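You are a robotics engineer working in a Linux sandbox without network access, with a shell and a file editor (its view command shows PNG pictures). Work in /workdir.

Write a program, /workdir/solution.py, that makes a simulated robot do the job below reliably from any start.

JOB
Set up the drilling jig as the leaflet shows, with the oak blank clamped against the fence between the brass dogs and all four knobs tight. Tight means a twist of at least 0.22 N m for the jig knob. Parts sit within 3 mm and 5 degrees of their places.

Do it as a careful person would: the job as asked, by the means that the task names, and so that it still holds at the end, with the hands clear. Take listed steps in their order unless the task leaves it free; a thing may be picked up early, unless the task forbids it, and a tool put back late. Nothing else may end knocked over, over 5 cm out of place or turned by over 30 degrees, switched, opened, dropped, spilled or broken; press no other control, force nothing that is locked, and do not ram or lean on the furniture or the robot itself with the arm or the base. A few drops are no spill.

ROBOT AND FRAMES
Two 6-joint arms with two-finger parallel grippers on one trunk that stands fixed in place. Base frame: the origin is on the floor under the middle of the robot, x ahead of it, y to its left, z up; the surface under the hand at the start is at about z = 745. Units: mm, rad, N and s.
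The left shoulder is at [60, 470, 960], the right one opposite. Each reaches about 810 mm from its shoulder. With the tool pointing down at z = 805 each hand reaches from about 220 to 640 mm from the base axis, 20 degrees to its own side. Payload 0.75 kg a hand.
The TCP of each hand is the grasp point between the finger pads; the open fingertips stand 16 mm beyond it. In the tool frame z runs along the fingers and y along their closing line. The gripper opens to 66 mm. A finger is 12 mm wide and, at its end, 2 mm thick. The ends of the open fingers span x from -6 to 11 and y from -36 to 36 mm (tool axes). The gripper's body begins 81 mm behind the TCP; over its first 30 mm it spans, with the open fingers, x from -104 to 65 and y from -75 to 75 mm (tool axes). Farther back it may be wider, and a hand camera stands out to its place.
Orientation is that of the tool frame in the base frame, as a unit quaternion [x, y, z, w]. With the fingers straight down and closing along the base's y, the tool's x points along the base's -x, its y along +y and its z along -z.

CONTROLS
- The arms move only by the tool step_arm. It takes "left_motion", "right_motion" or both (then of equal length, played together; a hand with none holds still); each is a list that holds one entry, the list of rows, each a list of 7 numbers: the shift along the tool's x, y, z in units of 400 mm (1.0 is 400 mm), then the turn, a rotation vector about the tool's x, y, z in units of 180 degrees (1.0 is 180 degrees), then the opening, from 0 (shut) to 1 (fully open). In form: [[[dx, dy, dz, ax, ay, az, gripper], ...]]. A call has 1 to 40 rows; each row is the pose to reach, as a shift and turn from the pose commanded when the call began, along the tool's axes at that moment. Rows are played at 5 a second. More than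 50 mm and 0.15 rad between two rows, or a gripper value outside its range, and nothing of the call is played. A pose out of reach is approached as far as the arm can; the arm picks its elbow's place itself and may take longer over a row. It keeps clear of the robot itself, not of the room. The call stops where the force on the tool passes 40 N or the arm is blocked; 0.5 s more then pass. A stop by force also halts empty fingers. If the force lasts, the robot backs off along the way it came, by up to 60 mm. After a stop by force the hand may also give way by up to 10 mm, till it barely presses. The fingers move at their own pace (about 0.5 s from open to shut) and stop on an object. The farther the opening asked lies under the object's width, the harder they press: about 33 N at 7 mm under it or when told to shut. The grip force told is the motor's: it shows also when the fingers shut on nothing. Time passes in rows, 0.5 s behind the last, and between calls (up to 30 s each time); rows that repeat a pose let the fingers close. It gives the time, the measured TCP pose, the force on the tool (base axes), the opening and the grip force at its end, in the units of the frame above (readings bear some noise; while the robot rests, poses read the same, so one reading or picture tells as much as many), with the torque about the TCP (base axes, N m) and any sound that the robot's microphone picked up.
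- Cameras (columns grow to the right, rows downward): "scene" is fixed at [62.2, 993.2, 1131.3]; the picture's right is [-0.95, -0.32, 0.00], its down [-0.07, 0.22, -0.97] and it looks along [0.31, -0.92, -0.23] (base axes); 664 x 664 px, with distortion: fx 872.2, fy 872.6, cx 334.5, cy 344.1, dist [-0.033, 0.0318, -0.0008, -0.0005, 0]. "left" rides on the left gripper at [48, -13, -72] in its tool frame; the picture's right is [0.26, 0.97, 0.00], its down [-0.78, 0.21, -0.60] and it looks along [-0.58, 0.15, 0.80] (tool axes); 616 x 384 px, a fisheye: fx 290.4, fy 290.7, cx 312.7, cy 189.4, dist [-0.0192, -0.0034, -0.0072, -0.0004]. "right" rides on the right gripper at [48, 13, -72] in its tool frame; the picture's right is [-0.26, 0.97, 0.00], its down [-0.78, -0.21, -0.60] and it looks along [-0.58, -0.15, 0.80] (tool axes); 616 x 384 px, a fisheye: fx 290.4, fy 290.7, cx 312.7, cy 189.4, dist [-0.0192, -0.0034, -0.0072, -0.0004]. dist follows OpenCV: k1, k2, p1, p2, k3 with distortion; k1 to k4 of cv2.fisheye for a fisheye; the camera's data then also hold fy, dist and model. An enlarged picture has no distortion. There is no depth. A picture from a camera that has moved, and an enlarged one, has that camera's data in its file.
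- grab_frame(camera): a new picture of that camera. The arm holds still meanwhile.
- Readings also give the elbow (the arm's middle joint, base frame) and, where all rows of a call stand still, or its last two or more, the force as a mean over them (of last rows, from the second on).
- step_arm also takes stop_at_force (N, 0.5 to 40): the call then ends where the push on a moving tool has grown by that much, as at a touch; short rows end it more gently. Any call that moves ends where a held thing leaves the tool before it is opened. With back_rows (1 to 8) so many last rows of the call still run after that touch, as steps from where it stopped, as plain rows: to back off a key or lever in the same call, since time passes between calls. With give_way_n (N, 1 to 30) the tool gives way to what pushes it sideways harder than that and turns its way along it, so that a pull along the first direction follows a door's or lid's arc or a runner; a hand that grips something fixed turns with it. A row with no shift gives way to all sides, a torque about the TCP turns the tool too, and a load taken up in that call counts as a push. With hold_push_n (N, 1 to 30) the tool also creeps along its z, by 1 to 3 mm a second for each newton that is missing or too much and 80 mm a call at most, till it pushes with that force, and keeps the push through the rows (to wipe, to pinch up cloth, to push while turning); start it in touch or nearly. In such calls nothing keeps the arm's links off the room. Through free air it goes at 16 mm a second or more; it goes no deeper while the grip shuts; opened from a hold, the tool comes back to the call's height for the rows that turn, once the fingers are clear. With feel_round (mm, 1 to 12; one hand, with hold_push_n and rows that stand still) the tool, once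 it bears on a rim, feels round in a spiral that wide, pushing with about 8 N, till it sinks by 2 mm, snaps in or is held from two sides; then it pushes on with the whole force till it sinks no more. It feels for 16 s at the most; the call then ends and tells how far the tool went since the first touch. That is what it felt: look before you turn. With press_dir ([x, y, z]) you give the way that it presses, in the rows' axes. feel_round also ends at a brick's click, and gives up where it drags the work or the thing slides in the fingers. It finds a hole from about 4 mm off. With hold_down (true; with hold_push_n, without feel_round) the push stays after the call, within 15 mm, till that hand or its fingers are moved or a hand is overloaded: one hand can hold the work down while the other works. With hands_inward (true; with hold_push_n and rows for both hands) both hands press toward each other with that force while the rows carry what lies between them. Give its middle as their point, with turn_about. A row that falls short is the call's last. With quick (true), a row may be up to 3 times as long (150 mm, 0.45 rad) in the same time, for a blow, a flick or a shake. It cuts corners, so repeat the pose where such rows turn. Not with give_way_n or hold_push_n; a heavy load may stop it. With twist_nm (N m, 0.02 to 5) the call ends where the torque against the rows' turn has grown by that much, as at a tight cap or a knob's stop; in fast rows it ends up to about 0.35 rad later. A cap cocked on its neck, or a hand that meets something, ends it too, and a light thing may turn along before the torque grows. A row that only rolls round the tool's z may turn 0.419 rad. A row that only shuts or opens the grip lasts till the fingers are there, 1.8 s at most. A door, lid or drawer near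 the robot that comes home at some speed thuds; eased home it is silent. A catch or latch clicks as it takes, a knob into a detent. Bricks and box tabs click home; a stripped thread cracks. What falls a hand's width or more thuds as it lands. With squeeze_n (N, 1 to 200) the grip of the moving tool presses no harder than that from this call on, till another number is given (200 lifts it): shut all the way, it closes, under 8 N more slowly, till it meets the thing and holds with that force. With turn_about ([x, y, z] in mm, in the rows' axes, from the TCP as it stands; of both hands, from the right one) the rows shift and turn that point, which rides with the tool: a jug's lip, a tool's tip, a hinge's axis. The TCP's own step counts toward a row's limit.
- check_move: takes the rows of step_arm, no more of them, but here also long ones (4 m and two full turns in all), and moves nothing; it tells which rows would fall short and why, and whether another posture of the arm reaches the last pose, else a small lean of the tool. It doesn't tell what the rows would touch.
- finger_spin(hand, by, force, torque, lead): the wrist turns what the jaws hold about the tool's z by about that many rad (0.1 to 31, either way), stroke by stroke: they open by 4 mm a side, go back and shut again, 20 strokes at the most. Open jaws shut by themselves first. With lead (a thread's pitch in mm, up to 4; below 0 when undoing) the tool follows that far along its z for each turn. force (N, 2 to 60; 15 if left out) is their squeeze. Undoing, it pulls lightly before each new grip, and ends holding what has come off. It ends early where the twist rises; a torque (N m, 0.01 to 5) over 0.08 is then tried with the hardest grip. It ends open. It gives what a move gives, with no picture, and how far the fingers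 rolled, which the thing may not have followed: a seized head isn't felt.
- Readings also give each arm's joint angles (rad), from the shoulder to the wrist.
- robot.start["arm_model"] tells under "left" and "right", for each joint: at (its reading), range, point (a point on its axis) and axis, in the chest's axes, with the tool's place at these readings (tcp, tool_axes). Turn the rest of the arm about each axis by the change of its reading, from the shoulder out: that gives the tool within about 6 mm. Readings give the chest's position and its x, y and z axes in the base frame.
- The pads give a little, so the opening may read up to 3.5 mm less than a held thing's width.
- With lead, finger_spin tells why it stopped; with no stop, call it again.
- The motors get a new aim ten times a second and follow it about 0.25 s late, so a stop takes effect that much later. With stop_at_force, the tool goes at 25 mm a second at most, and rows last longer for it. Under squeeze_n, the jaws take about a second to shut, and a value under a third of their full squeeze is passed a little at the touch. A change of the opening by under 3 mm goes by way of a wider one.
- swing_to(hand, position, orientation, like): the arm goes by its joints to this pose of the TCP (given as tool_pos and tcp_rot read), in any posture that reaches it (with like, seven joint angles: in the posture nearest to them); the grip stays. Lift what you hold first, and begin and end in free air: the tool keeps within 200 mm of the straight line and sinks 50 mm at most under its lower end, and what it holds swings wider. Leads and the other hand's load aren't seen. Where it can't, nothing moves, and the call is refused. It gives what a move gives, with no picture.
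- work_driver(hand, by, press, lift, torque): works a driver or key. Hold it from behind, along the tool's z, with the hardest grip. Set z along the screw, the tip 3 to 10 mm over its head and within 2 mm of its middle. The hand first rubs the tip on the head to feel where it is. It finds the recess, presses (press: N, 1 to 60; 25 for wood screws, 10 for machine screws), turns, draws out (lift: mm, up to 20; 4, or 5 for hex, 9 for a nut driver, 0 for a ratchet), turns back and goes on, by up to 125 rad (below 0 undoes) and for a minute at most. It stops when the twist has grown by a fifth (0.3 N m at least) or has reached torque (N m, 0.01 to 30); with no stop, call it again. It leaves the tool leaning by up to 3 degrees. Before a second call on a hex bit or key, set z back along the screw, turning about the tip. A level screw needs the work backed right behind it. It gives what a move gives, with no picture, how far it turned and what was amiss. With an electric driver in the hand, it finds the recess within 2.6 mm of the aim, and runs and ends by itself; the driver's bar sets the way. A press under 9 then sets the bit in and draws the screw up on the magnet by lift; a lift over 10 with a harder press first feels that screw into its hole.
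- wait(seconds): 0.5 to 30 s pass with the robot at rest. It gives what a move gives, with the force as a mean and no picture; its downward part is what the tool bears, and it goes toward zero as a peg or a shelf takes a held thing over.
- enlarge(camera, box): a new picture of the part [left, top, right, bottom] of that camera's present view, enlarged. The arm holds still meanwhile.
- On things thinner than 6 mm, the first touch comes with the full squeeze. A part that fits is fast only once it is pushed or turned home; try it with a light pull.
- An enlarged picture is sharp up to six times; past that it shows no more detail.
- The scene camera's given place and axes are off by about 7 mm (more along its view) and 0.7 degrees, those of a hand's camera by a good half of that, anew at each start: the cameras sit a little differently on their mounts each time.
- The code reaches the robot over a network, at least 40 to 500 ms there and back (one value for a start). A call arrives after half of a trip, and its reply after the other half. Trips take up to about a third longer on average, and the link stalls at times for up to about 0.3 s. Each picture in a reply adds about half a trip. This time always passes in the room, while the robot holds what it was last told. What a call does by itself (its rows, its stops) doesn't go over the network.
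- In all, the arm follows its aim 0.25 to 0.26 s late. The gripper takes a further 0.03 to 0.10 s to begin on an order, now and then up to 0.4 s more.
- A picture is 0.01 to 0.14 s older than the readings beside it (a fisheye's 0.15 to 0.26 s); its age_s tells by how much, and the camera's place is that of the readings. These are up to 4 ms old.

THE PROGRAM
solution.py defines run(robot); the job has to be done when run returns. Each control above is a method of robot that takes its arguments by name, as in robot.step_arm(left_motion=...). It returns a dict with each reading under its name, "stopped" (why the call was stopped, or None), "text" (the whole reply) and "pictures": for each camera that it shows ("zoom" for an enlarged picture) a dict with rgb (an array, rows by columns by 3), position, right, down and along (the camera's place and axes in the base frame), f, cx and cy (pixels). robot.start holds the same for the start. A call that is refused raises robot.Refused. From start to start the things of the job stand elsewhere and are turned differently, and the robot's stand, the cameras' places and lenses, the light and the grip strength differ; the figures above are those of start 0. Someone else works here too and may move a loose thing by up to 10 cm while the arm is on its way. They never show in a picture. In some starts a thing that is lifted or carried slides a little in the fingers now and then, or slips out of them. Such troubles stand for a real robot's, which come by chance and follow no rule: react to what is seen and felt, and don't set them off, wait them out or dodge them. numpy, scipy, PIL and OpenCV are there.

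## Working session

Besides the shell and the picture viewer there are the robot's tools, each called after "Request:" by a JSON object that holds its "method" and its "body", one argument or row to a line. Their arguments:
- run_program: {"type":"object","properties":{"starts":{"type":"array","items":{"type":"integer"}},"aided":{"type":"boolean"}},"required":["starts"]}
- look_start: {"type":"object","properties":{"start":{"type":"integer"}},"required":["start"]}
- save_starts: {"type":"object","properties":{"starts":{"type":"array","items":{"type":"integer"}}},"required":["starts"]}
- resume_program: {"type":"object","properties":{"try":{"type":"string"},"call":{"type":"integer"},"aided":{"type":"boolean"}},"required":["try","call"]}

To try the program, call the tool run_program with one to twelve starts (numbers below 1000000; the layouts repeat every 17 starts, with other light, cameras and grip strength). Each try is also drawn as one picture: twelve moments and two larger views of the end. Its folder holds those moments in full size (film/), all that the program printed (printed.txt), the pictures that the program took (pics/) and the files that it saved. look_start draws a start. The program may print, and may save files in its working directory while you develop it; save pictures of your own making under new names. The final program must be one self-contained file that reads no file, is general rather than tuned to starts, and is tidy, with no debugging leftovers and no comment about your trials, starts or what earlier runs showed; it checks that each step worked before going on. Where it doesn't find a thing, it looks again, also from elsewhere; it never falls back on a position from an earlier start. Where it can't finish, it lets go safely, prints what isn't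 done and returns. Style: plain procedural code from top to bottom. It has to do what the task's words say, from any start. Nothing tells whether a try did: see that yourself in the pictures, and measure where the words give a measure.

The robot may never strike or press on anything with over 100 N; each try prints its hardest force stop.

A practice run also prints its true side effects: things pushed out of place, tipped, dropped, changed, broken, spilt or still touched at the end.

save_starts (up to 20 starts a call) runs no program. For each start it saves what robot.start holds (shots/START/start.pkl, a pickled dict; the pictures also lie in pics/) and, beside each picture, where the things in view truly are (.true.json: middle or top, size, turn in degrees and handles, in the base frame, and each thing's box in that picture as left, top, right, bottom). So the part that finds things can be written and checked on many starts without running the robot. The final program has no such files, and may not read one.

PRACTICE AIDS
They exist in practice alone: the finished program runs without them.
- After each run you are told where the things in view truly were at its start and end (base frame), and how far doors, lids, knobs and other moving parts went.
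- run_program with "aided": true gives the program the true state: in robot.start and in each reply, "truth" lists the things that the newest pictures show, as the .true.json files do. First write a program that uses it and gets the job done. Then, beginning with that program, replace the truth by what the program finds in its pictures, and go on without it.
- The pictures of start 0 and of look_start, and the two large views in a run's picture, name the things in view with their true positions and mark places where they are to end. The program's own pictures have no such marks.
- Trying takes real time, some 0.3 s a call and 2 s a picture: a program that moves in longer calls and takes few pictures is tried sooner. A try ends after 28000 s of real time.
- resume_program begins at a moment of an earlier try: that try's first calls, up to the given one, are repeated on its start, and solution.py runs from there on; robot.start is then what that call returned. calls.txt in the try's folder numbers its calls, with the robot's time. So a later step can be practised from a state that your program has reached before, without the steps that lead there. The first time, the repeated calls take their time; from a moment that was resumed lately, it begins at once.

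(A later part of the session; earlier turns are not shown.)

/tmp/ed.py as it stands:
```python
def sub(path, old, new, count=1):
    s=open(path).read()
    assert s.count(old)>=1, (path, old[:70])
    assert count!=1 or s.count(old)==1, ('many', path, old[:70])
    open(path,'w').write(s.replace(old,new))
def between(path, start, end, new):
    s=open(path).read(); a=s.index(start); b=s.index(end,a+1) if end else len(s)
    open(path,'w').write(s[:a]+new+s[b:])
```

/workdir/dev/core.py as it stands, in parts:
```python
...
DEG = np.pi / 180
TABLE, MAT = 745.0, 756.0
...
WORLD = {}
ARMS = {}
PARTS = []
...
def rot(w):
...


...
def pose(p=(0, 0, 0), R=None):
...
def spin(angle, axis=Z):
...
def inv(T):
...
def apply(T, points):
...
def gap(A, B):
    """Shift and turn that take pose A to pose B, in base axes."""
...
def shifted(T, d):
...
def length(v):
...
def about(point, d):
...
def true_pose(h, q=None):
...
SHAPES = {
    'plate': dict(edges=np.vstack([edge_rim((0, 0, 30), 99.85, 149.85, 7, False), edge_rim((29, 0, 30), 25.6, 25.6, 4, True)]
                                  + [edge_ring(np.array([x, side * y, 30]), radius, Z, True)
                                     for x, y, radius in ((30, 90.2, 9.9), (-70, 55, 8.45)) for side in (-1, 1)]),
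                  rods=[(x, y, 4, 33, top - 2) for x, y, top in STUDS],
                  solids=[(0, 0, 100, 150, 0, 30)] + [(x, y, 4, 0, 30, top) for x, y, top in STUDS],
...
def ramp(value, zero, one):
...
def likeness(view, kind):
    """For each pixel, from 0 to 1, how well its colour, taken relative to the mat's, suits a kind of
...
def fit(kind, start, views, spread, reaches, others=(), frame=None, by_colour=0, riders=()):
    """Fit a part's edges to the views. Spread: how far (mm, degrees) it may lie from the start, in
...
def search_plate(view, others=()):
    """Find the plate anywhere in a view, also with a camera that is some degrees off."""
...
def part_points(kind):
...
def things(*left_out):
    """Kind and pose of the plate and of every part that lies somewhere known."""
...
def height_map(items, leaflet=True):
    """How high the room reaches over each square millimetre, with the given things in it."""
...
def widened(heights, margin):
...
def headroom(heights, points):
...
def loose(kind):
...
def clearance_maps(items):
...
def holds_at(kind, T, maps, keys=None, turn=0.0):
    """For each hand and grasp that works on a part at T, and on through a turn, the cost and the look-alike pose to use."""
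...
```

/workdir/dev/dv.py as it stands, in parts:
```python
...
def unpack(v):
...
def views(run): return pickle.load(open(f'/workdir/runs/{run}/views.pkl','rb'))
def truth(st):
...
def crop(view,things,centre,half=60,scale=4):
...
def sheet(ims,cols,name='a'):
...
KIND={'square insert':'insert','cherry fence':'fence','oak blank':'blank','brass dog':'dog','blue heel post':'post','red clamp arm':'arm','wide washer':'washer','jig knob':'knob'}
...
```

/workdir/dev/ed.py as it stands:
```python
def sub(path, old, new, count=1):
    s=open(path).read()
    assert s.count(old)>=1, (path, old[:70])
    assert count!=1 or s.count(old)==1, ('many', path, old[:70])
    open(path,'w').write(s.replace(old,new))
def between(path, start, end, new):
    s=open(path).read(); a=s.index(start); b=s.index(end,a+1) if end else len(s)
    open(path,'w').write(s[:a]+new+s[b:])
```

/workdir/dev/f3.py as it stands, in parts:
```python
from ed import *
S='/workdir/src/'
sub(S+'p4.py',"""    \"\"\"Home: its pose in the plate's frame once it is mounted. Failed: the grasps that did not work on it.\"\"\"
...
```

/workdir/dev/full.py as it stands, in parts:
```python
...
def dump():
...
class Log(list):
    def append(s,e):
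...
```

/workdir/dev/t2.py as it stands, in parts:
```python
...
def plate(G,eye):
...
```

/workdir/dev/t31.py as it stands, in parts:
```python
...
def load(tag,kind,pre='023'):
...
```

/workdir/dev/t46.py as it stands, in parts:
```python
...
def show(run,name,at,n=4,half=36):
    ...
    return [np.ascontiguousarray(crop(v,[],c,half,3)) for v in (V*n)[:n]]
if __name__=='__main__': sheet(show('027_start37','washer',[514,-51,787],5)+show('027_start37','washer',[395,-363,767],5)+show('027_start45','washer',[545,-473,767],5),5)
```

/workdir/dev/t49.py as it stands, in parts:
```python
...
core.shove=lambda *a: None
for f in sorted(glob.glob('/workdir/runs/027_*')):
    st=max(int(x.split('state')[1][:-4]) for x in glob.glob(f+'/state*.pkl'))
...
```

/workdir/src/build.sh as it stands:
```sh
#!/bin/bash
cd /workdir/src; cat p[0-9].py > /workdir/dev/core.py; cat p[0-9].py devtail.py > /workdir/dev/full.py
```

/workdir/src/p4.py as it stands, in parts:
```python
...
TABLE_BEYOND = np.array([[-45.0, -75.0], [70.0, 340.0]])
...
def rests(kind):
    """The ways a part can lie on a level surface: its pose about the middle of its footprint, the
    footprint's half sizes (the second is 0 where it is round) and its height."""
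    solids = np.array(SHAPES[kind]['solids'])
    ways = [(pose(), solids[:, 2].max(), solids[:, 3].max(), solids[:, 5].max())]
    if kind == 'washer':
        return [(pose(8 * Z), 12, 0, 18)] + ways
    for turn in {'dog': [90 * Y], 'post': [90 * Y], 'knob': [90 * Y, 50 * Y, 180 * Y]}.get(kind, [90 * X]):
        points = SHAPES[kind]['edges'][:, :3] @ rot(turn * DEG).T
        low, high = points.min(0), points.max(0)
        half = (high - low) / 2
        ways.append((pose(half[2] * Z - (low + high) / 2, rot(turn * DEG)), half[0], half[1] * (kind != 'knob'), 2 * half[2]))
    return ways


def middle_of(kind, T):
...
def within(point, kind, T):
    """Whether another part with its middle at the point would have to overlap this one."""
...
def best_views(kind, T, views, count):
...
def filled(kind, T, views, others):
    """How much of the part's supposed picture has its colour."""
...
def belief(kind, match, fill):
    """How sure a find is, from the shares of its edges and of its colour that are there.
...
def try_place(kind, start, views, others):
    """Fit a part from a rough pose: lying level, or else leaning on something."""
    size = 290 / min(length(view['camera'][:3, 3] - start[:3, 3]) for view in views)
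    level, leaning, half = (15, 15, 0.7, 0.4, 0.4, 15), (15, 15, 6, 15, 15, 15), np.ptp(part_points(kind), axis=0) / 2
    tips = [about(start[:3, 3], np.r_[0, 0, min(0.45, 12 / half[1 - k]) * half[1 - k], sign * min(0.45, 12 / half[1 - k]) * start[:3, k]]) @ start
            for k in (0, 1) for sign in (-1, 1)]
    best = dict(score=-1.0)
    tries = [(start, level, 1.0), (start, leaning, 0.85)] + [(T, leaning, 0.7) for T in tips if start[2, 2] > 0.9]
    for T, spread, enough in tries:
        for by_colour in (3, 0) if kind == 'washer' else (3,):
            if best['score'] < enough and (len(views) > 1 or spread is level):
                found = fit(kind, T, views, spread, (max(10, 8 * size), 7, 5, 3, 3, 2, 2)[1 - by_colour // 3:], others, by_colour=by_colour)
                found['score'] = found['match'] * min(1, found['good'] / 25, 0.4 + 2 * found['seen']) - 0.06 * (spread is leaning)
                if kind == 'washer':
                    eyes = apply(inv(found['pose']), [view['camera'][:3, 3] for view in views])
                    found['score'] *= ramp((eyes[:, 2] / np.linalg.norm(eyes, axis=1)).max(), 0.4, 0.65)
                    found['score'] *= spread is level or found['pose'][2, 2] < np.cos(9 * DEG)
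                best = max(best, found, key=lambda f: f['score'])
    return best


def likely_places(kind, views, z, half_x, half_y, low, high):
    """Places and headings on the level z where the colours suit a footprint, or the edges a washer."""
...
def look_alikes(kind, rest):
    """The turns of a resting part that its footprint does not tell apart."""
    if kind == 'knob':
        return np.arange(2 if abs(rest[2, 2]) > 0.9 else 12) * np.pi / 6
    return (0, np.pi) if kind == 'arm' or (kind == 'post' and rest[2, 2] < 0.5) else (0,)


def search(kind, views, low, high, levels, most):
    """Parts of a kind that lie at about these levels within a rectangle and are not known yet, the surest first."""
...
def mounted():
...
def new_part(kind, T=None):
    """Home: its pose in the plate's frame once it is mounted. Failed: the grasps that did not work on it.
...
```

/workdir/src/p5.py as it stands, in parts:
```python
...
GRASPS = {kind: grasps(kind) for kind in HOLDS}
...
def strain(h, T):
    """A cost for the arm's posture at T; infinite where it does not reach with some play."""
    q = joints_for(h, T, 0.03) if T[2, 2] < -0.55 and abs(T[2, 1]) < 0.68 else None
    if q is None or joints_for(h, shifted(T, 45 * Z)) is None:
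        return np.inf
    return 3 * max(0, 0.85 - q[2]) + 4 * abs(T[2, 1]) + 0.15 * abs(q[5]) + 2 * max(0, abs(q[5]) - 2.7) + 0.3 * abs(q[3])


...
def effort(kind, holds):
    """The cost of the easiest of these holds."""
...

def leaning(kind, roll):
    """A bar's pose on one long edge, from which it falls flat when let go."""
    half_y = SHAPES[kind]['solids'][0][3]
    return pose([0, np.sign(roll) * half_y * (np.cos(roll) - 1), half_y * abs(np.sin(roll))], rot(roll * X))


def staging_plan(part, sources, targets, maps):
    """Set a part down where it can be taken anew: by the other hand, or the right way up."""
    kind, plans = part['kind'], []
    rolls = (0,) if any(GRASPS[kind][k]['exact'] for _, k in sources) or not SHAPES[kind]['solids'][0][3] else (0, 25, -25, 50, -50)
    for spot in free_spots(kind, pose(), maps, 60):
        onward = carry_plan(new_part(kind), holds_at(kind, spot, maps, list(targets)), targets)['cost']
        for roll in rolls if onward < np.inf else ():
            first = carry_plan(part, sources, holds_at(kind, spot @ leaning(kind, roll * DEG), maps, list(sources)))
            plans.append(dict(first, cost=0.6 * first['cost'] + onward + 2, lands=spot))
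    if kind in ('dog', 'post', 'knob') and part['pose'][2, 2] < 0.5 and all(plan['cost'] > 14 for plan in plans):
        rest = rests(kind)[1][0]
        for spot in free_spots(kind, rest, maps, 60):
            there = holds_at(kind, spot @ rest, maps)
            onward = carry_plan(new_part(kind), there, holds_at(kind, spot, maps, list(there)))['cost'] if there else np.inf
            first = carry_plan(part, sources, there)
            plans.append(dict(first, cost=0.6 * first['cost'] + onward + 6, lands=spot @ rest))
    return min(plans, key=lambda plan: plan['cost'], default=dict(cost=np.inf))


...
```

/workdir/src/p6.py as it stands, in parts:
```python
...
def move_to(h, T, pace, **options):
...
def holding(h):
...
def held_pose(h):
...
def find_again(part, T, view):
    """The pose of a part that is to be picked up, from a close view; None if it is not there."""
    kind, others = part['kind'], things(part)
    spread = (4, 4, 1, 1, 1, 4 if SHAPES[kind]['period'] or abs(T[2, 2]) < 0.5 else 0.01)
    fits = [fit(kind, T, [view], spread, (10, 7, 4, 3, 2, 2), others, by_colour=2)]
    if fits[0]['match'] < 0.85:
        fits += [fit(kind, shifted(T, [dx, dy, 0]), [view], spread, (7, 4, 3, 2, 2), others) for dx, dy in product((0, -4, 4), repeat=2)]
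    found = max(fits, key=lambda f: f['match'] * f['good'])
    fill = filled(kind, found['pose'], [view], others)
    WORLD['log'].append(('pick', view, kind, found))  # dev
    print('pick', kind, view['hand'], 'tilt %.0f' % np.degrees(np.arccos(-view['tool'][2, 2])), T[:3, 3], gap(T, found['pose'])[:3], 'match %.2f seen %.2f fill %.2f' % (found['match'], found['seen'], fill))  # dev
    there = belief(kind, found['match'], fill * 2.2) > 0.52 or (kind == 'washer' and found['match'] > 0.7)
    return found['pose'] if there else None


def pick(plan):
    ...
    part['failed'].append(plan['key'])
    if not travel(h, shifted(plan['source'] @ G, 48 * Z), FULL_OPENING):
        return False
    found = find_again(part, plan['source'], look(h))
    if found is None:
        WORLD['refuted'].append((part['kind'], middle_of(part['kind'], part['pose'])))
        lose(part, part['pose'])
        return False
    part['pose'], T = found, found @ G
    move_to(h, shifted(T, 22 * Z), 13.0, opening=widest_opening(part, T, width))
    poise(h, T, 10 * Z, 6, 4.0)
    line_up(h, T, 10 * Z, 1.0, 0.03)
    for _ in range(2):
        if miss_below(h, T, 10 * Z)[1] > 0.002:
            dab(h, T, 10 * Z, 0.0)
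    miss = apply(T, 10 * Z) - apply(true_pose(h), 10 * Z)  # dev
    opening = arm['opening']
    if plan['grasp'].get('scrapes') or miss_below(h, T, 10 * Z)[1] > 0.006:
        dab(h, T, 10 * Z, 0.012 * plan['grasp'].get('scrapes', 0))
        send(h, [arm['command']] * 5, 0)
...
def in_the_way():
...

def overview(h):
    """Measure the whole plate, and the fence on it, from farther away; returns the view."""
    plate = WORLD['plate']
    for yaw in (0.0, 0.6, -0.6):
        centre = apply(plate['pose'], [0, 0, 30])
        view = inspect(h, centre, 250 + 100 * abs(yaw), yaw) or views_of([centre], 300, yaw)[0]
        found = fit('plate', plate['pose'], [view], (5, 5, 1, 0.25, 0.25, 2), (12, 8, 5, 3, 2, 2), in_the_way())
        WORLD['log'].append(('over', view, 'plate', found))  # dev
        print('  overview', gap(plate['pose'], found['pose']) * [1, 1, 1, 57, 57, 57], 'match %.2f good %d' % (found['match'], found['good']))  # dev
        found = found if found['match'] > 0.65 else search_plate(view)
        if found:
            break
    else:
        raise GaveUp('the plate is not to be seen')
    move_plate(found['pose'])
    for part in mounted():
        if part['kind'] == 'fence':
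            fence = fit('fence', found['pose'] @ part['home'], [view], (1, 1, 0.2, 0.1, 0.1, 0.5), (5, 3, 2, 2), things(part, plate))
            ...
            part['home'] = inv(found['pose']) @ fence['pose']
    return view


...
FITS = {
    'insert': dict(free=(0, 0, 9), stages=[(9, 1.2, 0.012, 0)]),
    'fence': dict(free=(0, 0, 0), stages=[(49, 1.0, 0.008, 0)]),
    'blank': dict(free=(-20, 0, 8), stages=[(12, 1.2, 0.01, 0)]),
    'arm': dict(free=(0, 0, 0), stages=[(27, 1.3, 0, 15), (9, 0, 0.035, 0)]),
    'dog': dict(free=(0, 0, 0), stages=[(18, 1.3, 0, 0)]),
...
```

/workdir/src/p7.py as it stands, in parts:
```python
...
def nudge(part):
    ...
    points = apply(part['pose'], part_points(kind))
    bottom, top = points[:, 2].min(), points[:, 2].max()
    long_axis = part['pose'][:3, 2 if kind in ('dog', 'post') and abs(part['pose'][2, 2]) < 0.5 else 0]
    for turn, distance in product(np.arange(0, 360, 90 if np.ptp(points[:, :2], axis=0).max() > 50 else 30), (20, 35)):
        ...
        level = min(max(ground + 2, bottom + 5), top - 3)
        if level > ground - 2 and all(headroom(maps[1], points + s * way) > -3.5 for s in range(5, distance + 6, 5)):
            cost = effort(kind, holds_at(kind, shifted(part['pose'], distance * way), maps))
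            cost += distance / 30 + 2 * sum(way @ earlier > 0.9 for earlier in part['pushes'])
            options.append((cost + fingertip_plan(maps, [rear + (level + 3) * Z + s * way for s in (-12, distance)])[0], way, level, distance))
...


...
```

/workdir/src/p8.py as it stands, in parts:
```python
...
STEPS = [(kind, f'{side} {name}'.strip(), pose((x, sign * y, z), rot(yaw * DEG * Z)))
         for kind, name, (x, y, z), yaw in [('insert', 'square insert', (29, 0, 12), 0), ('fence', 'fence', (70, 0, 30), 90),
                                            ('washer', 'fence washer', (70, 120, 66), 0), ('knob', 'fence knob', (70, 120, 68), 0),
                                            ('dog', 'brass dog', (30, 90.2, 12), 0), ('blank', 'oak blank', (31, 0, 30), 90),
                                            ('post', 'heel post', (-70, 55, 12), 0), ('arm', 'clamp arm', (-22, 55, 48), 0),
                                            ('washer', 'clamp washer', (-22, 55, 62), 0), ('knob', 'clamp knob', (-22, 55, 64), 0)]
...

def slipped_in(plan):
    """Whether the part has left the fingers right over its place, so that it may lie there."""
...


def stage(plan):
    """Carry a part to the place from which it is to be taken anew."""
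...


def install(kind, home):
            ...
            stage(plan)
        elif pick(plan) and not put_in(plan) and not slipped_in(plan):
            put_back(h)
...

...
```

View /workdir/runs/030_start54/film.png

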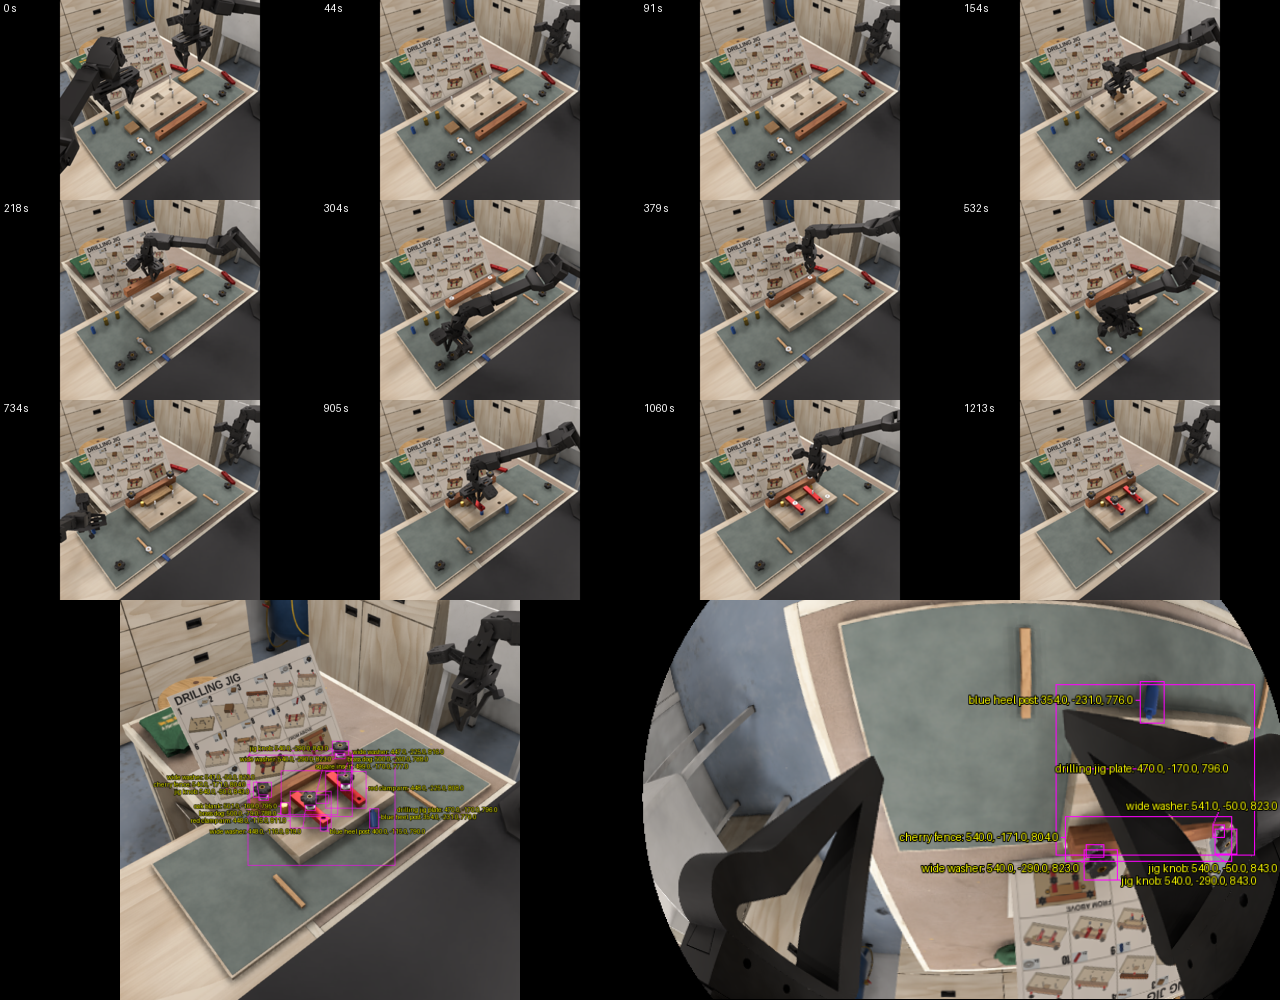

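```bash
cd /workdir/dev; cat > t50.py <<'EOF'
from dv import *
from t46 import show
run='030_start56'
N,W,A,P=pickle.load(open(f'/workdir/runs/{run}/state0.pkl','rb')); ARMS.clear(); ARMS.update(A)
V=[(t,unpack(v),f) for t,v,k,f in views(run) if k=='arm' and t in('pick','grip') and 486<v['call']<530]
ims=[cv2.resize(np.ascontiguousarray(crop(v,[('arm',f['pose'])],f['pose'][:3,3],130,2)),(324,324)) for t,v,f in V[:4]]
ims+=[cv2.resize(i,(324,324)) for i in show('030_start46','knob',[434,-408,774],4,45)]
ims+=[cv2.resize(i,(324,324)) for i in show('030_start50','knob',[545,62,801],2,45)+show('030_start54','post',[354,-231,776],2,45)]
sheet(ims,4)
n,W,A,P=pickle.load(open(f'/workdir/runs/030_start52/state14.pkl','rb')); WORLD.update(W); ARMS.update(A); PARTS[:]=P
for p in loose('washer'):
    print(p['pose'][:3,3],p['pose'][:3,2],p['failed'],p['pushes']); maps=clearance_maps(things(p)); print({k:round(c,1) for k,(c,V) in holds_at('washer',p['pose'],maps).items()})
    print([(k,T[:3,3].round().tolist()) for k,T in things(p) if length(T[:2,3]-p['pose'][:2,3])<80])
EOF
python t50.py
```

```text
030_start46 4
030_start50 2
030_start54 2
[430.59   6.11 753.18] [ 0.11 -0.13  0.99] [('right', 3)] [array([0., 0., 0.]), array([0., 0., 0.]), array([0., 0., 0.])]
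{}
[('strip', [383.0, -14.0, 756.0])]
```

View /workdir/v/a.png

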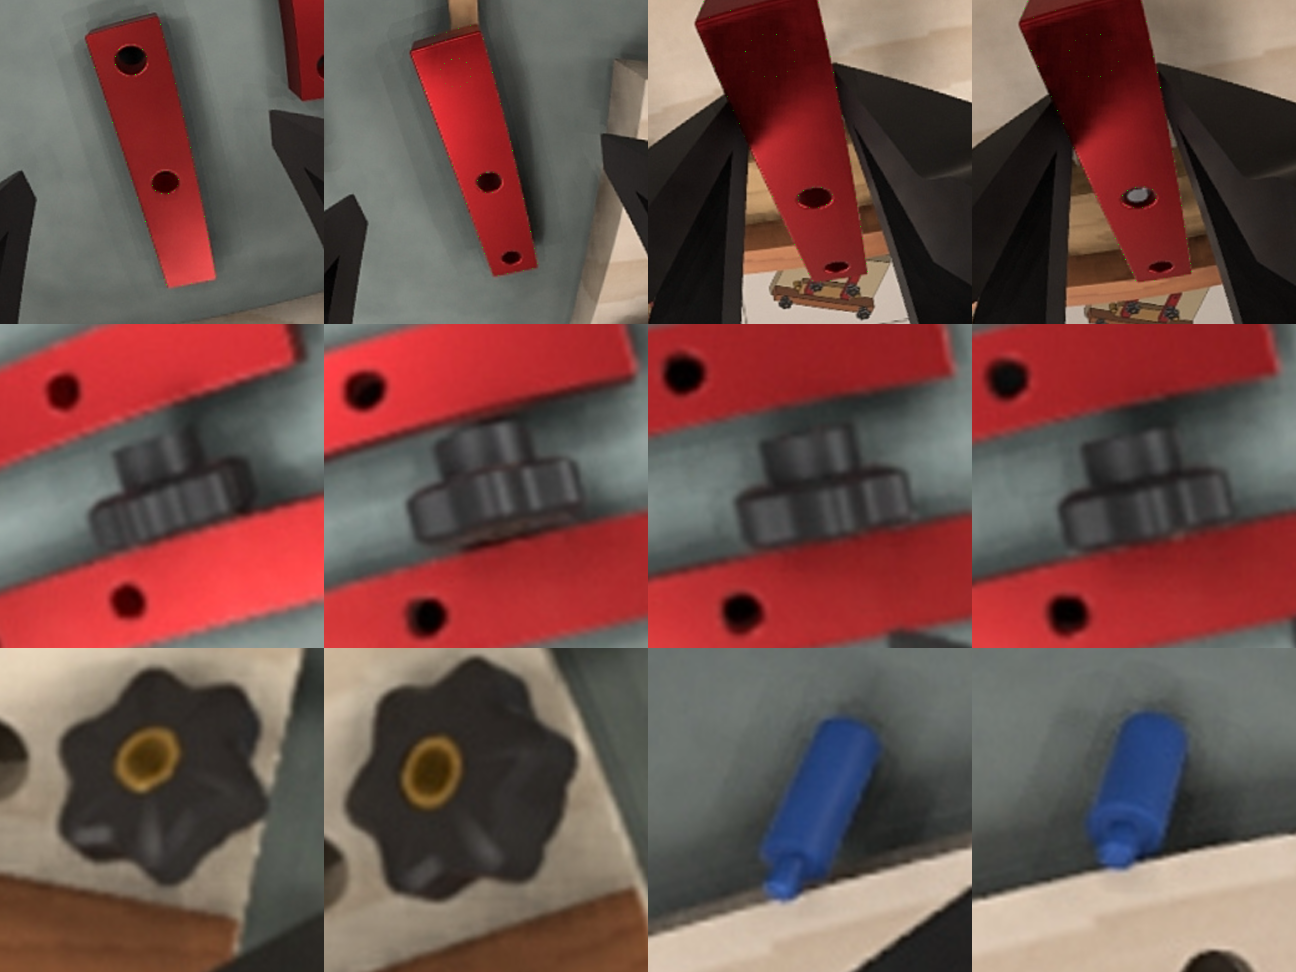

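```bash
cd /workdir/dev; cat > f4.py <<'EOF'
from ed import *
S='/workdir/src/'
# arm heading from the close view
sub(S+'p6.py',"""    found = max(fits, key=lambda f: f['match'] * f['good'])
    fill = filled(kind, found['pose'], [view], others)""","""    if kind == 'arm':
        fits += [fit(kind, f['pose'] @ spin(np.pi), [view], spread, (4, 3, 2, 2), others) for f in fits]
    found = max(fits, key=lambda f: f['match'] * f['good'])
    fill = filled(kind, found['pose'], [view], others)""")
sub(S+'p6.py',"""    part['pose'], T = found, found @ G
""","""    part['pose'], T = found, found @ G
    if length(gap(found, plan['source'])[3:]) > 2:
        return False
""")
# plate
sub(S+'p6.py',"""        found = fit('plate', plate['pose'], [view], (5, 5, 1, 0.25, 0.25, 2), (12, 8, 5, 3, 2, 2), in_the_way())
""","""        found = follow_plate(view)
""")
sub(S+'p6.py',"""        found = found if found['match'] > 0.65 else search_plate(view)
""","""        found = found if found['match'] > 0.6 else search_plate(view)
""")
sub(S+'p6.py',"""def overview(h):""","""def follow_plate(view):
    \"\"\"Fit the plate where it was, or else some centimetres from there, with all that is on it.\"\"\"
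    best, held = dict(match=0, good=0), [(arm['held']['kind'], held_pose(h)) for h, arm in ARMS.items() if arm['held']]
    for dx, dy, turn in sorted(product((0, -14, 14, -28, 28), (0, -14, 14, -28, 28), (0, -0.07, 0.07)), key=length):
        if best['match'] < 0.75:
            T = WORLD['plate']['pose'] @ pose([dx, dy, 0], rot(turn * Z))
            found = fit('plate', T, [view], (5, 5, 1, 0.25, 0.25, 2), (12, 8, 5, 3, 2, 2), [(p['kind'], T @ p['home']) for p in mounted()] + held)
            best = max(best, found, key=lambda f: f['match'] * f['good'])
    return best


def overview(h):""")
sub(S+'p6.py',"best, held = dict(match=0, good=0)","best, held = dict(match=-1, good=1)")
# stuck parts
between(S+'p8.py',"def slipped_in(plan):","def stage(plan):",'''def stays_in(plan):
    """Whether a part that did not go in as planned is best let go at its place: it has slipped out
    of the fingers right over it, has tipped in them after entering, or sticks when gently lifted."""
    h, kind = plan['hand'], plan['part']['kind']
    start, miss = true_pose(h), gap(plan['target'], held_pose(h))
    if length(miss[:2]) > 12 or miss[2] > 80:
        return False
    if not holding(h):
        return kind != 'knob' and (ARMS[h]['width'] < 0.8 or miss[2] < FITS[kind]['stages'][0][0] - 2)
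    move_to(h, shifted(start, 12 * Z), 4.0, free=False)
    if true_pose(h)[2, 3] > start[2, 3] + 4.5:
        return False
    move_to(h, start, 4.0, free=False)
    return True


''')
sub(S+'p8.py',"not slipped_in(plan)","not stays_in(plan)")
# fence roll
sub(S+'p5.py',"if T[2, 2] < -0.55 and abs(T[2, 1]) < 0.68 else None","if T[2, 2] < -0.5 and abs(T[2, 1]) < 0.85 else None")
sub(S+'p5.py',"4 * abs(T[2, 1]) + 0.15","4 * abs(T[2, 1]) + 20 * max(0, abs(T[2, 1]) - 0.68) + 0.15")
sub(S+'p5.py',"""    rolls = (0,) if any(GRASPS[kind][k]['exact'] for _, k in sources) or not SHAPES[kind]['solids'][0][3] else (0, 25, -25, 50, -50)
""","""    _, _, _, half_y, _, top = SHAPES[kind]['solids'][0]
    steepest = min(np.arctan(2 * half_y / top) - 4 * DEG, 50 * DEG)
    rolls = [0] if any(GRASPS[kind][k]['exact'] for _, k in sources) or not half_y else np.linspace(-steepest, steepest, 5)
""")
sub(S+'p5.py',"leaning(kind, roll * DEG)","leaning(kind, roll)")
# nudge
sub(S+'p7.py',"""        if level > ground - 2 and all(headroom(maps[1], points + s * way) > -3.5 for s in range(5, distance + 6, 5)):
            cost = effort(kind, holds_at(kind, shifted(part['pose'], distance * way), maps))
""","""        if level > ground - 2 and all(headroom(maps[1], points + s * way) > overlap - 3.5 for s in range(5, distance + 6, 5)):
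            cost = effort(kind, holds_at(kind, shifted(part['pose'], distance * way), maps))
            cost = min(cost, 16 + 3 * (headroom(maps[10], points + distance * way) < -3.5))
""")
sub(S+'p7.py',"    bottom, top = points[:, 2].min(), points[:, 2].max()\n","    bottom, top, overlap = points[:, 2].min(), points[:, 2].max(), min(0, headroom(height_map(things(part)), points))\n")
# rests
sub(S+'p4.py',"{'dog': [90 * Y], 'post': [90 * Y], 'knob'","{'dog': [90 * Y, 55 * Y], 'post': [90 * Y, 55 * Y, 125 * Y], 'knob'")
sub(S+'p4.py',"(kind == 'post' and rest[2, 2] < 0.5)","(kind in ('dog', 'post') and rest[2, 2] < 0.9)")
sub(S+'p4.py',"""                    found['score'] *= spread is level or found['pose'][2, 2] < np.cos(9 * DEG)
""","")
sub(S+'p4.py',"""    for T, spread, enough in tries:
        for by_colour in (3, 0) if kind == 'washer' else (3,):
            if best['score'] < enough and""","""    for T, spread, enough in tries:
        for by_colour in (3, 0) if kind == 'washer' else (3,):
            if best['score'] < enough - 0.3 * (kind == 'washer' and spread is leaning) and""")
EOF
python f4.py; ../src/build.sh; cat > t51.py <<'EOF'
# offline regression of the search for dropped parts: python t51.py [kinds] 
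from dv import *
import sys,re,io,contextlib,multiprocessing as mp
NAME={v:k for k,v in KIND.items()}
def cases():
    out=[]
    for run in sorted(glob.glob('/workdir/runs/027_*')+glob.glob('/workdir/runs/03[0-9]_*')):
        run=run.split('/')[-1]; lines=[l for l in open(f'/workdir/runs/{run}/out.txt') if l.startswith('LOOKED')]
        groups=[];last=None
        for t,v,k,f in views(run):
            if t=='search':
                if not groups or last!='search' or len(groups[-1][-1][1]['others'])!=len(f['others']) or v['call']!=groups[-1][-1][0]['call']: groups.append([])
                groups[-1].append((v,f))
            last=t
        if len(groups)!=len(lines): print('skip',run,len(groups),len(lines)); continue
        for g,l in zip(groups,lines):
            kind=l.split()[1]; m=re.search(r'last \[([^\]]*)\]',l)
            if not m: continue
            tr=eval(l.split('truth ')[1]); lastp=np.array(m.group(1).split(),float)
            T={(tuple(t['centre']),t['tilt']) for v,f in g[:6] for t in v.get('truth',[]) if t['name']==NAME[kind]}
            out.append(dict(run=run,kind=kind,last=lastp,views=[v for v,f in g[:6]],others=g[0][1]['others'],ok=l.split()[2]=='True',truth=T,calls=int(re.search(r'calls (\d+)',l).group(1))))
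    return out
def setup(c):
    n,W,A,P=pickle.load(open(f"/workdir/runs/{c['run']}/state0.pkl",'rb')); WORLD.update(W,refuted=[]); ARMS.update(A)
    tp=np.array([t for t in truth(int(c['run'].split('start')[1])) if 'plate' in t['name']][0]['centre']); off=np.r_[W['plate']['pose'][:2,3]-tp[:2],0]
    O=list(c['others']); WORLD['plate']=new_part('plate',O[0][1]); kind=c['kind']
    homes=[(k,O[0][1]@h) for k,_,h in STEPS]; PARTS[:]=[]
    for k,T in O[1:]:
        p=new_part(k,T)
        if any(k==hk and length(T[:2,3]-H[:2,3])<3 and abs(T[2,3]-H[2,3])<11 and T[2,2]>.99 for hk,H in homes): p['home']=inv(O[0][1])@T
        PARTS.append(p)
    old=[p['pose'][:3,3] for p in P if p['kind']==kind and p['pose'] is not None]
    new=[p for p in PARTS if p['kind']==kind and p['home'] is None and all(length(p['pose'][:3,3]-o)>1.5 for o in old)]
    if c['ok'] and new:
        drop=min(new,key=lambda p:length(p['pose'][:2,3]-c['last'][:2])); PARTS[:]=[p for p in PARTS if p is not drop]
    known=[middle_of(kind,p['pose']) for p in PARTS if p['kind']==kind]
    T=[(np.array(x)+off,t) for x,t in c['truth'] if all(length(k-np.array(x)-off)>12 for k in known)]
    return min(T,key=lambda x:length(x[0][:2]-c['last'][:2]),default=None)
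def one(c):
    tr=setup(c); kind=c['kind']; V=[unpack(v) for v in c['views']]; reach=135+np.array(SHAPES[kind]['solids'])[:,2].max(); t=time.time()
    for n in (2,6):
        if n==6 and len(V)<3: break
        F=search(kind,V[:n],*np.clip(c['last'][:2]+[[-reach],[reach]],*(WORLD['mat']+TABLE_BEYOND)),(MAT-3,MAT+30,MAT+48,MAT+66),1)
        if F and F[0]['score']>0.6: break
    if tr is None: return f"{c['run']} {kind} no truth; found {F and round(F[0]['score'],2)}",None
    if not F: return f"{c['run']} {kind} nothing",False
    T=F[0]['pose']; d=middle_of(kind,T)-tr[0]; tilt=np.degrees(np.arccos(np.clip(T[2,2],-1,1))); tt=tr[1]
    if kind not in('knob','post'): tilt,tt=min(tilt,180-tilt),min(tt,180-tt)
    ok=length(d[:2])<6 and abs(d[2])<3.5 and abs(tilt-tt)<9 and F[0]['score']>0.6
    return f"{c['run']} {kind} true {tr[0].round()} tilt {tt} -> d {d.round(1)} tilt {tilt:.0f} score {F[0]['score']:.2f} views {n}/{len(V)} {time.time()-t:.0f}s",ok
if __name__=='__main__':
    import os
    if not os.path.exists('cases.pkl') or 'new' in sys.argv: pickle.dump(cases(),open('cases.pkl','wb'))
    C=[c for c in pickle.load(open('cases.pkl','rb')) if c['kind'] in sys.argv or 'all' in sys.argv]
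    cv2.setNumThreads(1)
    with mp.Pool(2) as p: R=p.map(one,C,1)
    for s,ok in R:
        if ok is False or 'v' in sys.argv: print(re.sub(r' +',' ',s))
    print('ok',sum(ok is True or ok is np.True_ for s,ok in R),'bad',sum(ok is not None and not ok for s,ok in R),'no truth',sum(ok is None for s,ok in R))
EOF
sed -i 's/if ok is False or/if (ok is not None and not ok) or/' t51.py; export OMP_NUM_THREADS=1 OPENBLAS_NUM_THREADS=1; time timeout 570 python t51.py new all 2>&1 | cut -c1-150
```

```text
027_start37 washer true [ 383. -375. 763.] tilt 30 -> d [-1.7 0.7 1. ] tilt 0 score 0.67 views 2/2 3s
027_start37 washer true [ 396. -363. 767.] tilt 90 -> d [-17.5 56.1 11.2] tilt 43 score 0.38 views 6/6 5s
027_start39 washer true [351. 45. 757.] tilt 0 -> d [1. 0.9 7.8] tilt 0 score 0.65 views 2/2 2s
027_start39 knob true [ 495. -282. 767.] tilt 0 -> d [-136.7 544.7 0.5] tilt 0 score 0.95 views 2/2 1s
027_start42 washer true [ 396. -111. 757.] tilt 0 -> d [-1.8 -1.5 0.7] tilt 10 score 0.76 views 2/2 3s
027_start45 washer true [ 544. -474. 767.] tilt 90 -> d [ 158.8 -111.1 -20.5] tilt 22 score 0.37 views 6/6 8s
030_start46 knob true [ 434. -410. 774.] tilt 90 -> d [-1.6 -3.8 5. ] tilt 90 score 0.49 views 6/6 27s
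030_start47 post true [298. -81. 764.] tilt 90 -> d [75.7 95.5 59.9] tilt 24 score 0.23 views 6/6 2s
030_start48 washer true [368. -52. 757.] tilt 0 -> d [0.4 1.3 0.6] tilt 14 score 0.70 views 2/2 3s
030_start49 washer true [584. 3. 787.] tilt 0 -> d [-6.1 0.5 7.5] tilt 0 score 0.63 views 2/2 1s
030_start49 washer true [584. 3. 791.] tilt 0 -> d [ 75.1 -137.4 -1.4] tilt 23 score 0.36 views 6/6 5s
030_start49 washer true [ 586. -237. 787.] tilt 0 -> d [ 75.2 106.5 8.9] tilt 0 score 0.37 views 6/6 4s
030_start51 washer true [ 395. -345. 757.] tilt 0 -> d [ 1.4 -0.3 0.9] tilt 9 score 0.91 views 2/2 2s
030_start52 washer true [425. 3. 757.] tilt 0 -> d [ 5.6 2.9 -3.1] tilt 7 score 0.74 views 2/2 1s
030_start53 washer true [ 286. -125. 757.] tilt 0 -> d [-0.1 2.1 1.3] tilt 9 score 0.65 views 2/2 4s
030_start55 knob true [348. 156. 774.] tilt 158 -> d [242.4 -57.9 -1.6] tilt 65 score 0.60 views 6/6 20s
030_start55 knob true [348. 156. 774.] tilt 158 -> d [163.8 -67.4 6.3] tilt 73 score 0.35 views 6/6 24s
030_start56 dog true [320. 11. 766.] tilt 90 -> d [ 0.7 0.7 -4.3] tilt 87 score 0.87 views 2/2 2s
030_start56 washer true [453. -16. 787.] tilt 0 -> d [-3.4 -1.3 6.9] tilt 0 score 0.56 views 6/6 3s
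030_start56 washer true [446. -22. 787.] tilt 0 -> d [45.4 38.4 21.4] tilt 0 score 0.22 views 6/6 4s
ok 156 bad 20 no truth 24
real	6m48.755s
user	13m11.493s
sys	0m0.646s
```

```bash
cd /workdir/dev; cat > f5.py <<'EOF'
from ed import *
S='/workdir/src/'
between(S+'p4.py',"def try_place(","def likely_places(",'''def try_place(kind, start, views, others):
    """Fit a part from a rough pose: lying level, or else leaning on something.
    A washer is so small that a slight lean cannot be told from the views' errors."""
    size = 290 / min(length(view['camera'][:3, 3] - start[:3, 3]) for view in views)
    level, leaning, half = (15, 15, 0.7, 0.4, 0.4, 15), (15, 15, 6, 15, 15, 15), np.ptp(part_points(kind), axis=0) / 2
    tips = [about(start[:3, 3], np.r_[0, 0, min(0.45, 12 / half[1 - k]) * half[1 - k], sign * min(0.45, 12 / half[1 - k]) * start[:3, k]]) @ start
            for k in (0, 1) for sign in (-1, 1) if abs(start[2, 2]) > 0.9]
    best = dict(score=-1.0)
    for T, spread, enough in [(start, level, 1.0), (start, leaning, 0.85)] + [(T, leaning, 0.7) for T in tips]:
        for by_colour in (3, 0) if kind in ('washer', 'knob') else (3,):
            if best['score'] < enough and (len(views) > 1 or spread is level):
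                found = fit(kind, T, views, spread, (max(10, 8 * size), 7, 5, 3, 3, 2, 2)[1 - by_colour // 3:], others, by_colour=by_colour)
                found['score'] = found['match'] * min(1, found['good'] / 25, 0.4 + 2 * found['seen']) - 0.06 * (spread is leaning)
                if kind == 'washer':
                    eyes = apply(inv(found['pose']), [view['camera'][:3, 3] for view in views])
                    found['score'] *= ramp((eyes[:, 2] / np.linalg.norm(eyes, axis=1)).max(), 0.4, 0.65)
                    if found['pose'][2, 2] > 0.94 and abs(found['pose'][2, 3] - start[2, 3]) < 4.5:
                        found['pose'] = pose([*found['pose'][:2, 3], start[2, 3]])
                best = max(best, found, key=lambda f: f['score'])
    return best


''')
between(S+'p4.py',"def search(kind","def mounted(",'''def search(kind, views, low, high, levels, most):
    """Parts of a kind that lie at about these levels within a rectangle and are not known yet, the surest first."""
    others, candidates = things(), []
    ground = height_map(others if kind == 'washer' else [(p['kind'], p['pose']) for p in [WORLD['plate']] + mounted()], kind == 'washer')
    lowest, usual = -widened(-ground, 8), int(kind == 'washer' and len(levels) > 1)
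    for level, (way, (rest, half_x, half_y, height)) in product(levels, enumerate(rests(kind))):
        for x, y, yaw in likely_places(kind, views, level + height / 2, half_x, half_y, low, high):
            floor = -headroom(ground, np.array([[x, y, 0]]))
            middle = np.array([x, y, floor + height / 2])
            taken = others + [(kind, T) for score, T, _ in candidates if score > 0.85]
            if abs(floor - level) > 17 or any(within(middle, *thing) for thing in taken):
                continue
            for turn in look_alikes(kind, rest):
                start = pose([x, y, floor], rot((yaw + turn) * Z)) @ rest
                near = best_views(kind, start, views, 3)
                if near:
                    found = try_place(kind, start, near, others)
                    T = shifted(found['pose'], np.clip(-1 - headroom(lowest, apply(found['pose'], part_points(kind))), 0, 5) * Z)
                    doubts = sum(k == kind and length(p - middle_of(kind, T)) < 12 for k, p in WORLD['refuted'])
                    candidates.append((found['score'] * 0.8 ** doubts * (1 if way == usual else 0.95 - 0.1 * usual), T, near))
    chosen = []
    for _ in range(most):
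        scores = [dict(score=belief(kind, score, filled(kind, T, near, others)), pose=T) for score, T, near in candidates
                  if not any(within(middle_of(kind, T), *thing) for thing in others)]
        if scores:
            chosen.append(max(scores, key=lambda found: found['score']))
            others.append((kind, chosen[-1]['pose']))
    return chosen


''')
EOF
python f5.py; ../src/build.sh; export OMP_NUM_THREADS=1 OPENBLAS_NUM_THREADS=1; (timeout 1500 python t51.py washer knob > t51.out 2>&1 &) ; cat t44.py | cut -c1-220; sleep 540; cut -c1-150 t51.out
```

```text
from dv import *
import sys,io,contextlib
for run in sys.argv[1:]:
    n,W,A,P=pickle.load(open(f'/workdir/runs/{run}/state0.pkl','rb'))
    ARMS.clear(); ARMS.update(A); WORLD.update(W); WORLD['refuted']=[]
    V=[unpack(v) for t,v,k,f in views(run) if t=='survey'][18:26]
    PARTS[:]=[new_part(kind) for kind,c in STOCK.items() for _ in range(c)]; t=time.time(); buf=io.StringIO()
    with contextlib.redirect_stdout(buf): ok=locate(STOCK,V,W['mat']+[[-90],[90]],0.6)
    sc=[l.split()[-1] for l in buf.getvalue().split('\n') if l]
    print(run,ok,'%.0fs'%(time.time()-t),' '.join('%s:%s'%(p['kind'][0],'-' if p['pose'] is None else '%.0f'%min(length(middle_of(p['kind'],p['pose'])-middle_of(q['kind'],q['pose'])) for q in P if q['kind']==p['kind'] an
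027_start37 washer true [ 383. -375. 763.] tilt 30 -> d [-1.4 0.6 0.5] tilt 40 score 0.74 views 2/2 3s
027_start37 washer true [ 396. -363. 767.] tilt 90 -> d [-17.5 56.1 16.2] tilt 43 score 0.40 views 6/6 4s
027_start39 knob true [ 495. -282. 767.] tilt 0 -> d [-136.7 544.7 0.5] tilt 0 score 0.96 views 2/2 1s
027_start45 washer true [ 544. -474. 767.] tilt 90 -> d [ 158.8 -111.1 -17.6] tilt 22 score 0.39 views 6/6 8s
030_start46 knob true [ 434. -410. 774.] tilt 90 -> d [-1.6 -3.8 5. ] tilt 90 score 0.49 views 6/6 43s
030_start49 washer true [584. 3. 791.] tilt 0 -> d [ 75.1 -137.4 2.5] tilt 23 score 0.38 views 6/6 4s
030_start49 washer true [ 586. -237. 787.] tilt 0 -> d [ 75.2 106.5 9. ] tilt 0 score 0.39 views 6/6 4s
030_start52 washer true [425. 3. 757.] tilt 0 -> d [5.6 3. 0. ] tilt 0 score 0.75 views 2/2 1s
030_start55 knob true [348. 156. 774.] tilt 158 -> d [219.4 -60.1 -3.1] tilt 63 score 0.57 views 6/6 28s
030_start55 knob true [348. 156. 774.] tilt 158 -> d [163.8 -67.4 6.3] tilt 73 score 0.35 views 6/6 35s
030_start56 washer true [453. -16. 787.] tilt 0 -> d [-0.1 -0.4 1.3] tilt 11 score 0.72 views 6/6 3s
030_start56 washer true [446. -22. 787.] tilt 0 -> d [45.4 38.4 22. ] tilt 0 score 0.24 views 6/6 4s
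ok 89 bad 12 no truth 24
```

```bash
cd /workdir/dev; cat > t52.py <<'EOF'
from t51 import *
C=pickle.load(open('cases.pkl','rb')); ims=[]
for run in ('030_start46','030_start55'):
    for c in C:
        if c['run']==run and c['kind']=='knob':
            tr=setup(c)
            if tr is None or tr[1]<80: continue
            V=[unpack(v) for v in c['views']]; T0=pose(tr[0]); near=best_views('knob',T0,V,3); rng=np.random.default_rng(0); F=[]
            for k in range(60):
                R=rot(rng.uniform(0,6.3)*Z)@rot(tr[1]*DEG*Y)@rot(rng.uniform(0,1.05)*Z); T=pose(tr[0],R)@pose(-11.5*Z)
                F.append(fit('knob',T,near,(5,5,3,10,10,10),(6,5,3,3,2,2),things()))
            f=max(F,key=lambda f:f['match']*f['good']); print(run,sorted(round(x['match'],2) for x in F)[-6:],f['good'],f['seen'],middle_of('knob',f['pose'])-tr[0],f['pose'][:3,2],'fill',filled('knob',f['pose'],near,things()))
            for v in near[:2]:
                ims.append(np.ascontiguousarray(crop(v,[('knob',f['pose'])],tr[0],40,4))); ims.append(np.ascontiguousarray(crop(dict(v,rgb=np.repeat((likeness(v,'knob')*255).astype(np.uint8)[...,None],3,2)),[],tr[0],40,4)))
            break
sheet(ims,4)
EOF
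python t52.py
```

```text
030_start46 [0.61, 0.62, 0.62, 0.64, 0.64, 0.67] 153 0.9019607843137255 [0.31 1.08 0.47] [0.99 0.03 0.13] fill 0.7917405962944031
030_start55 [0.84, 0.84, 0.84, 0.84, 0.84, 0.84] 200 0.9793388429752066 [-0.78  0.58  0.38] [-0.01 -0.36 -0.93] fill 0.8743186593055725
```

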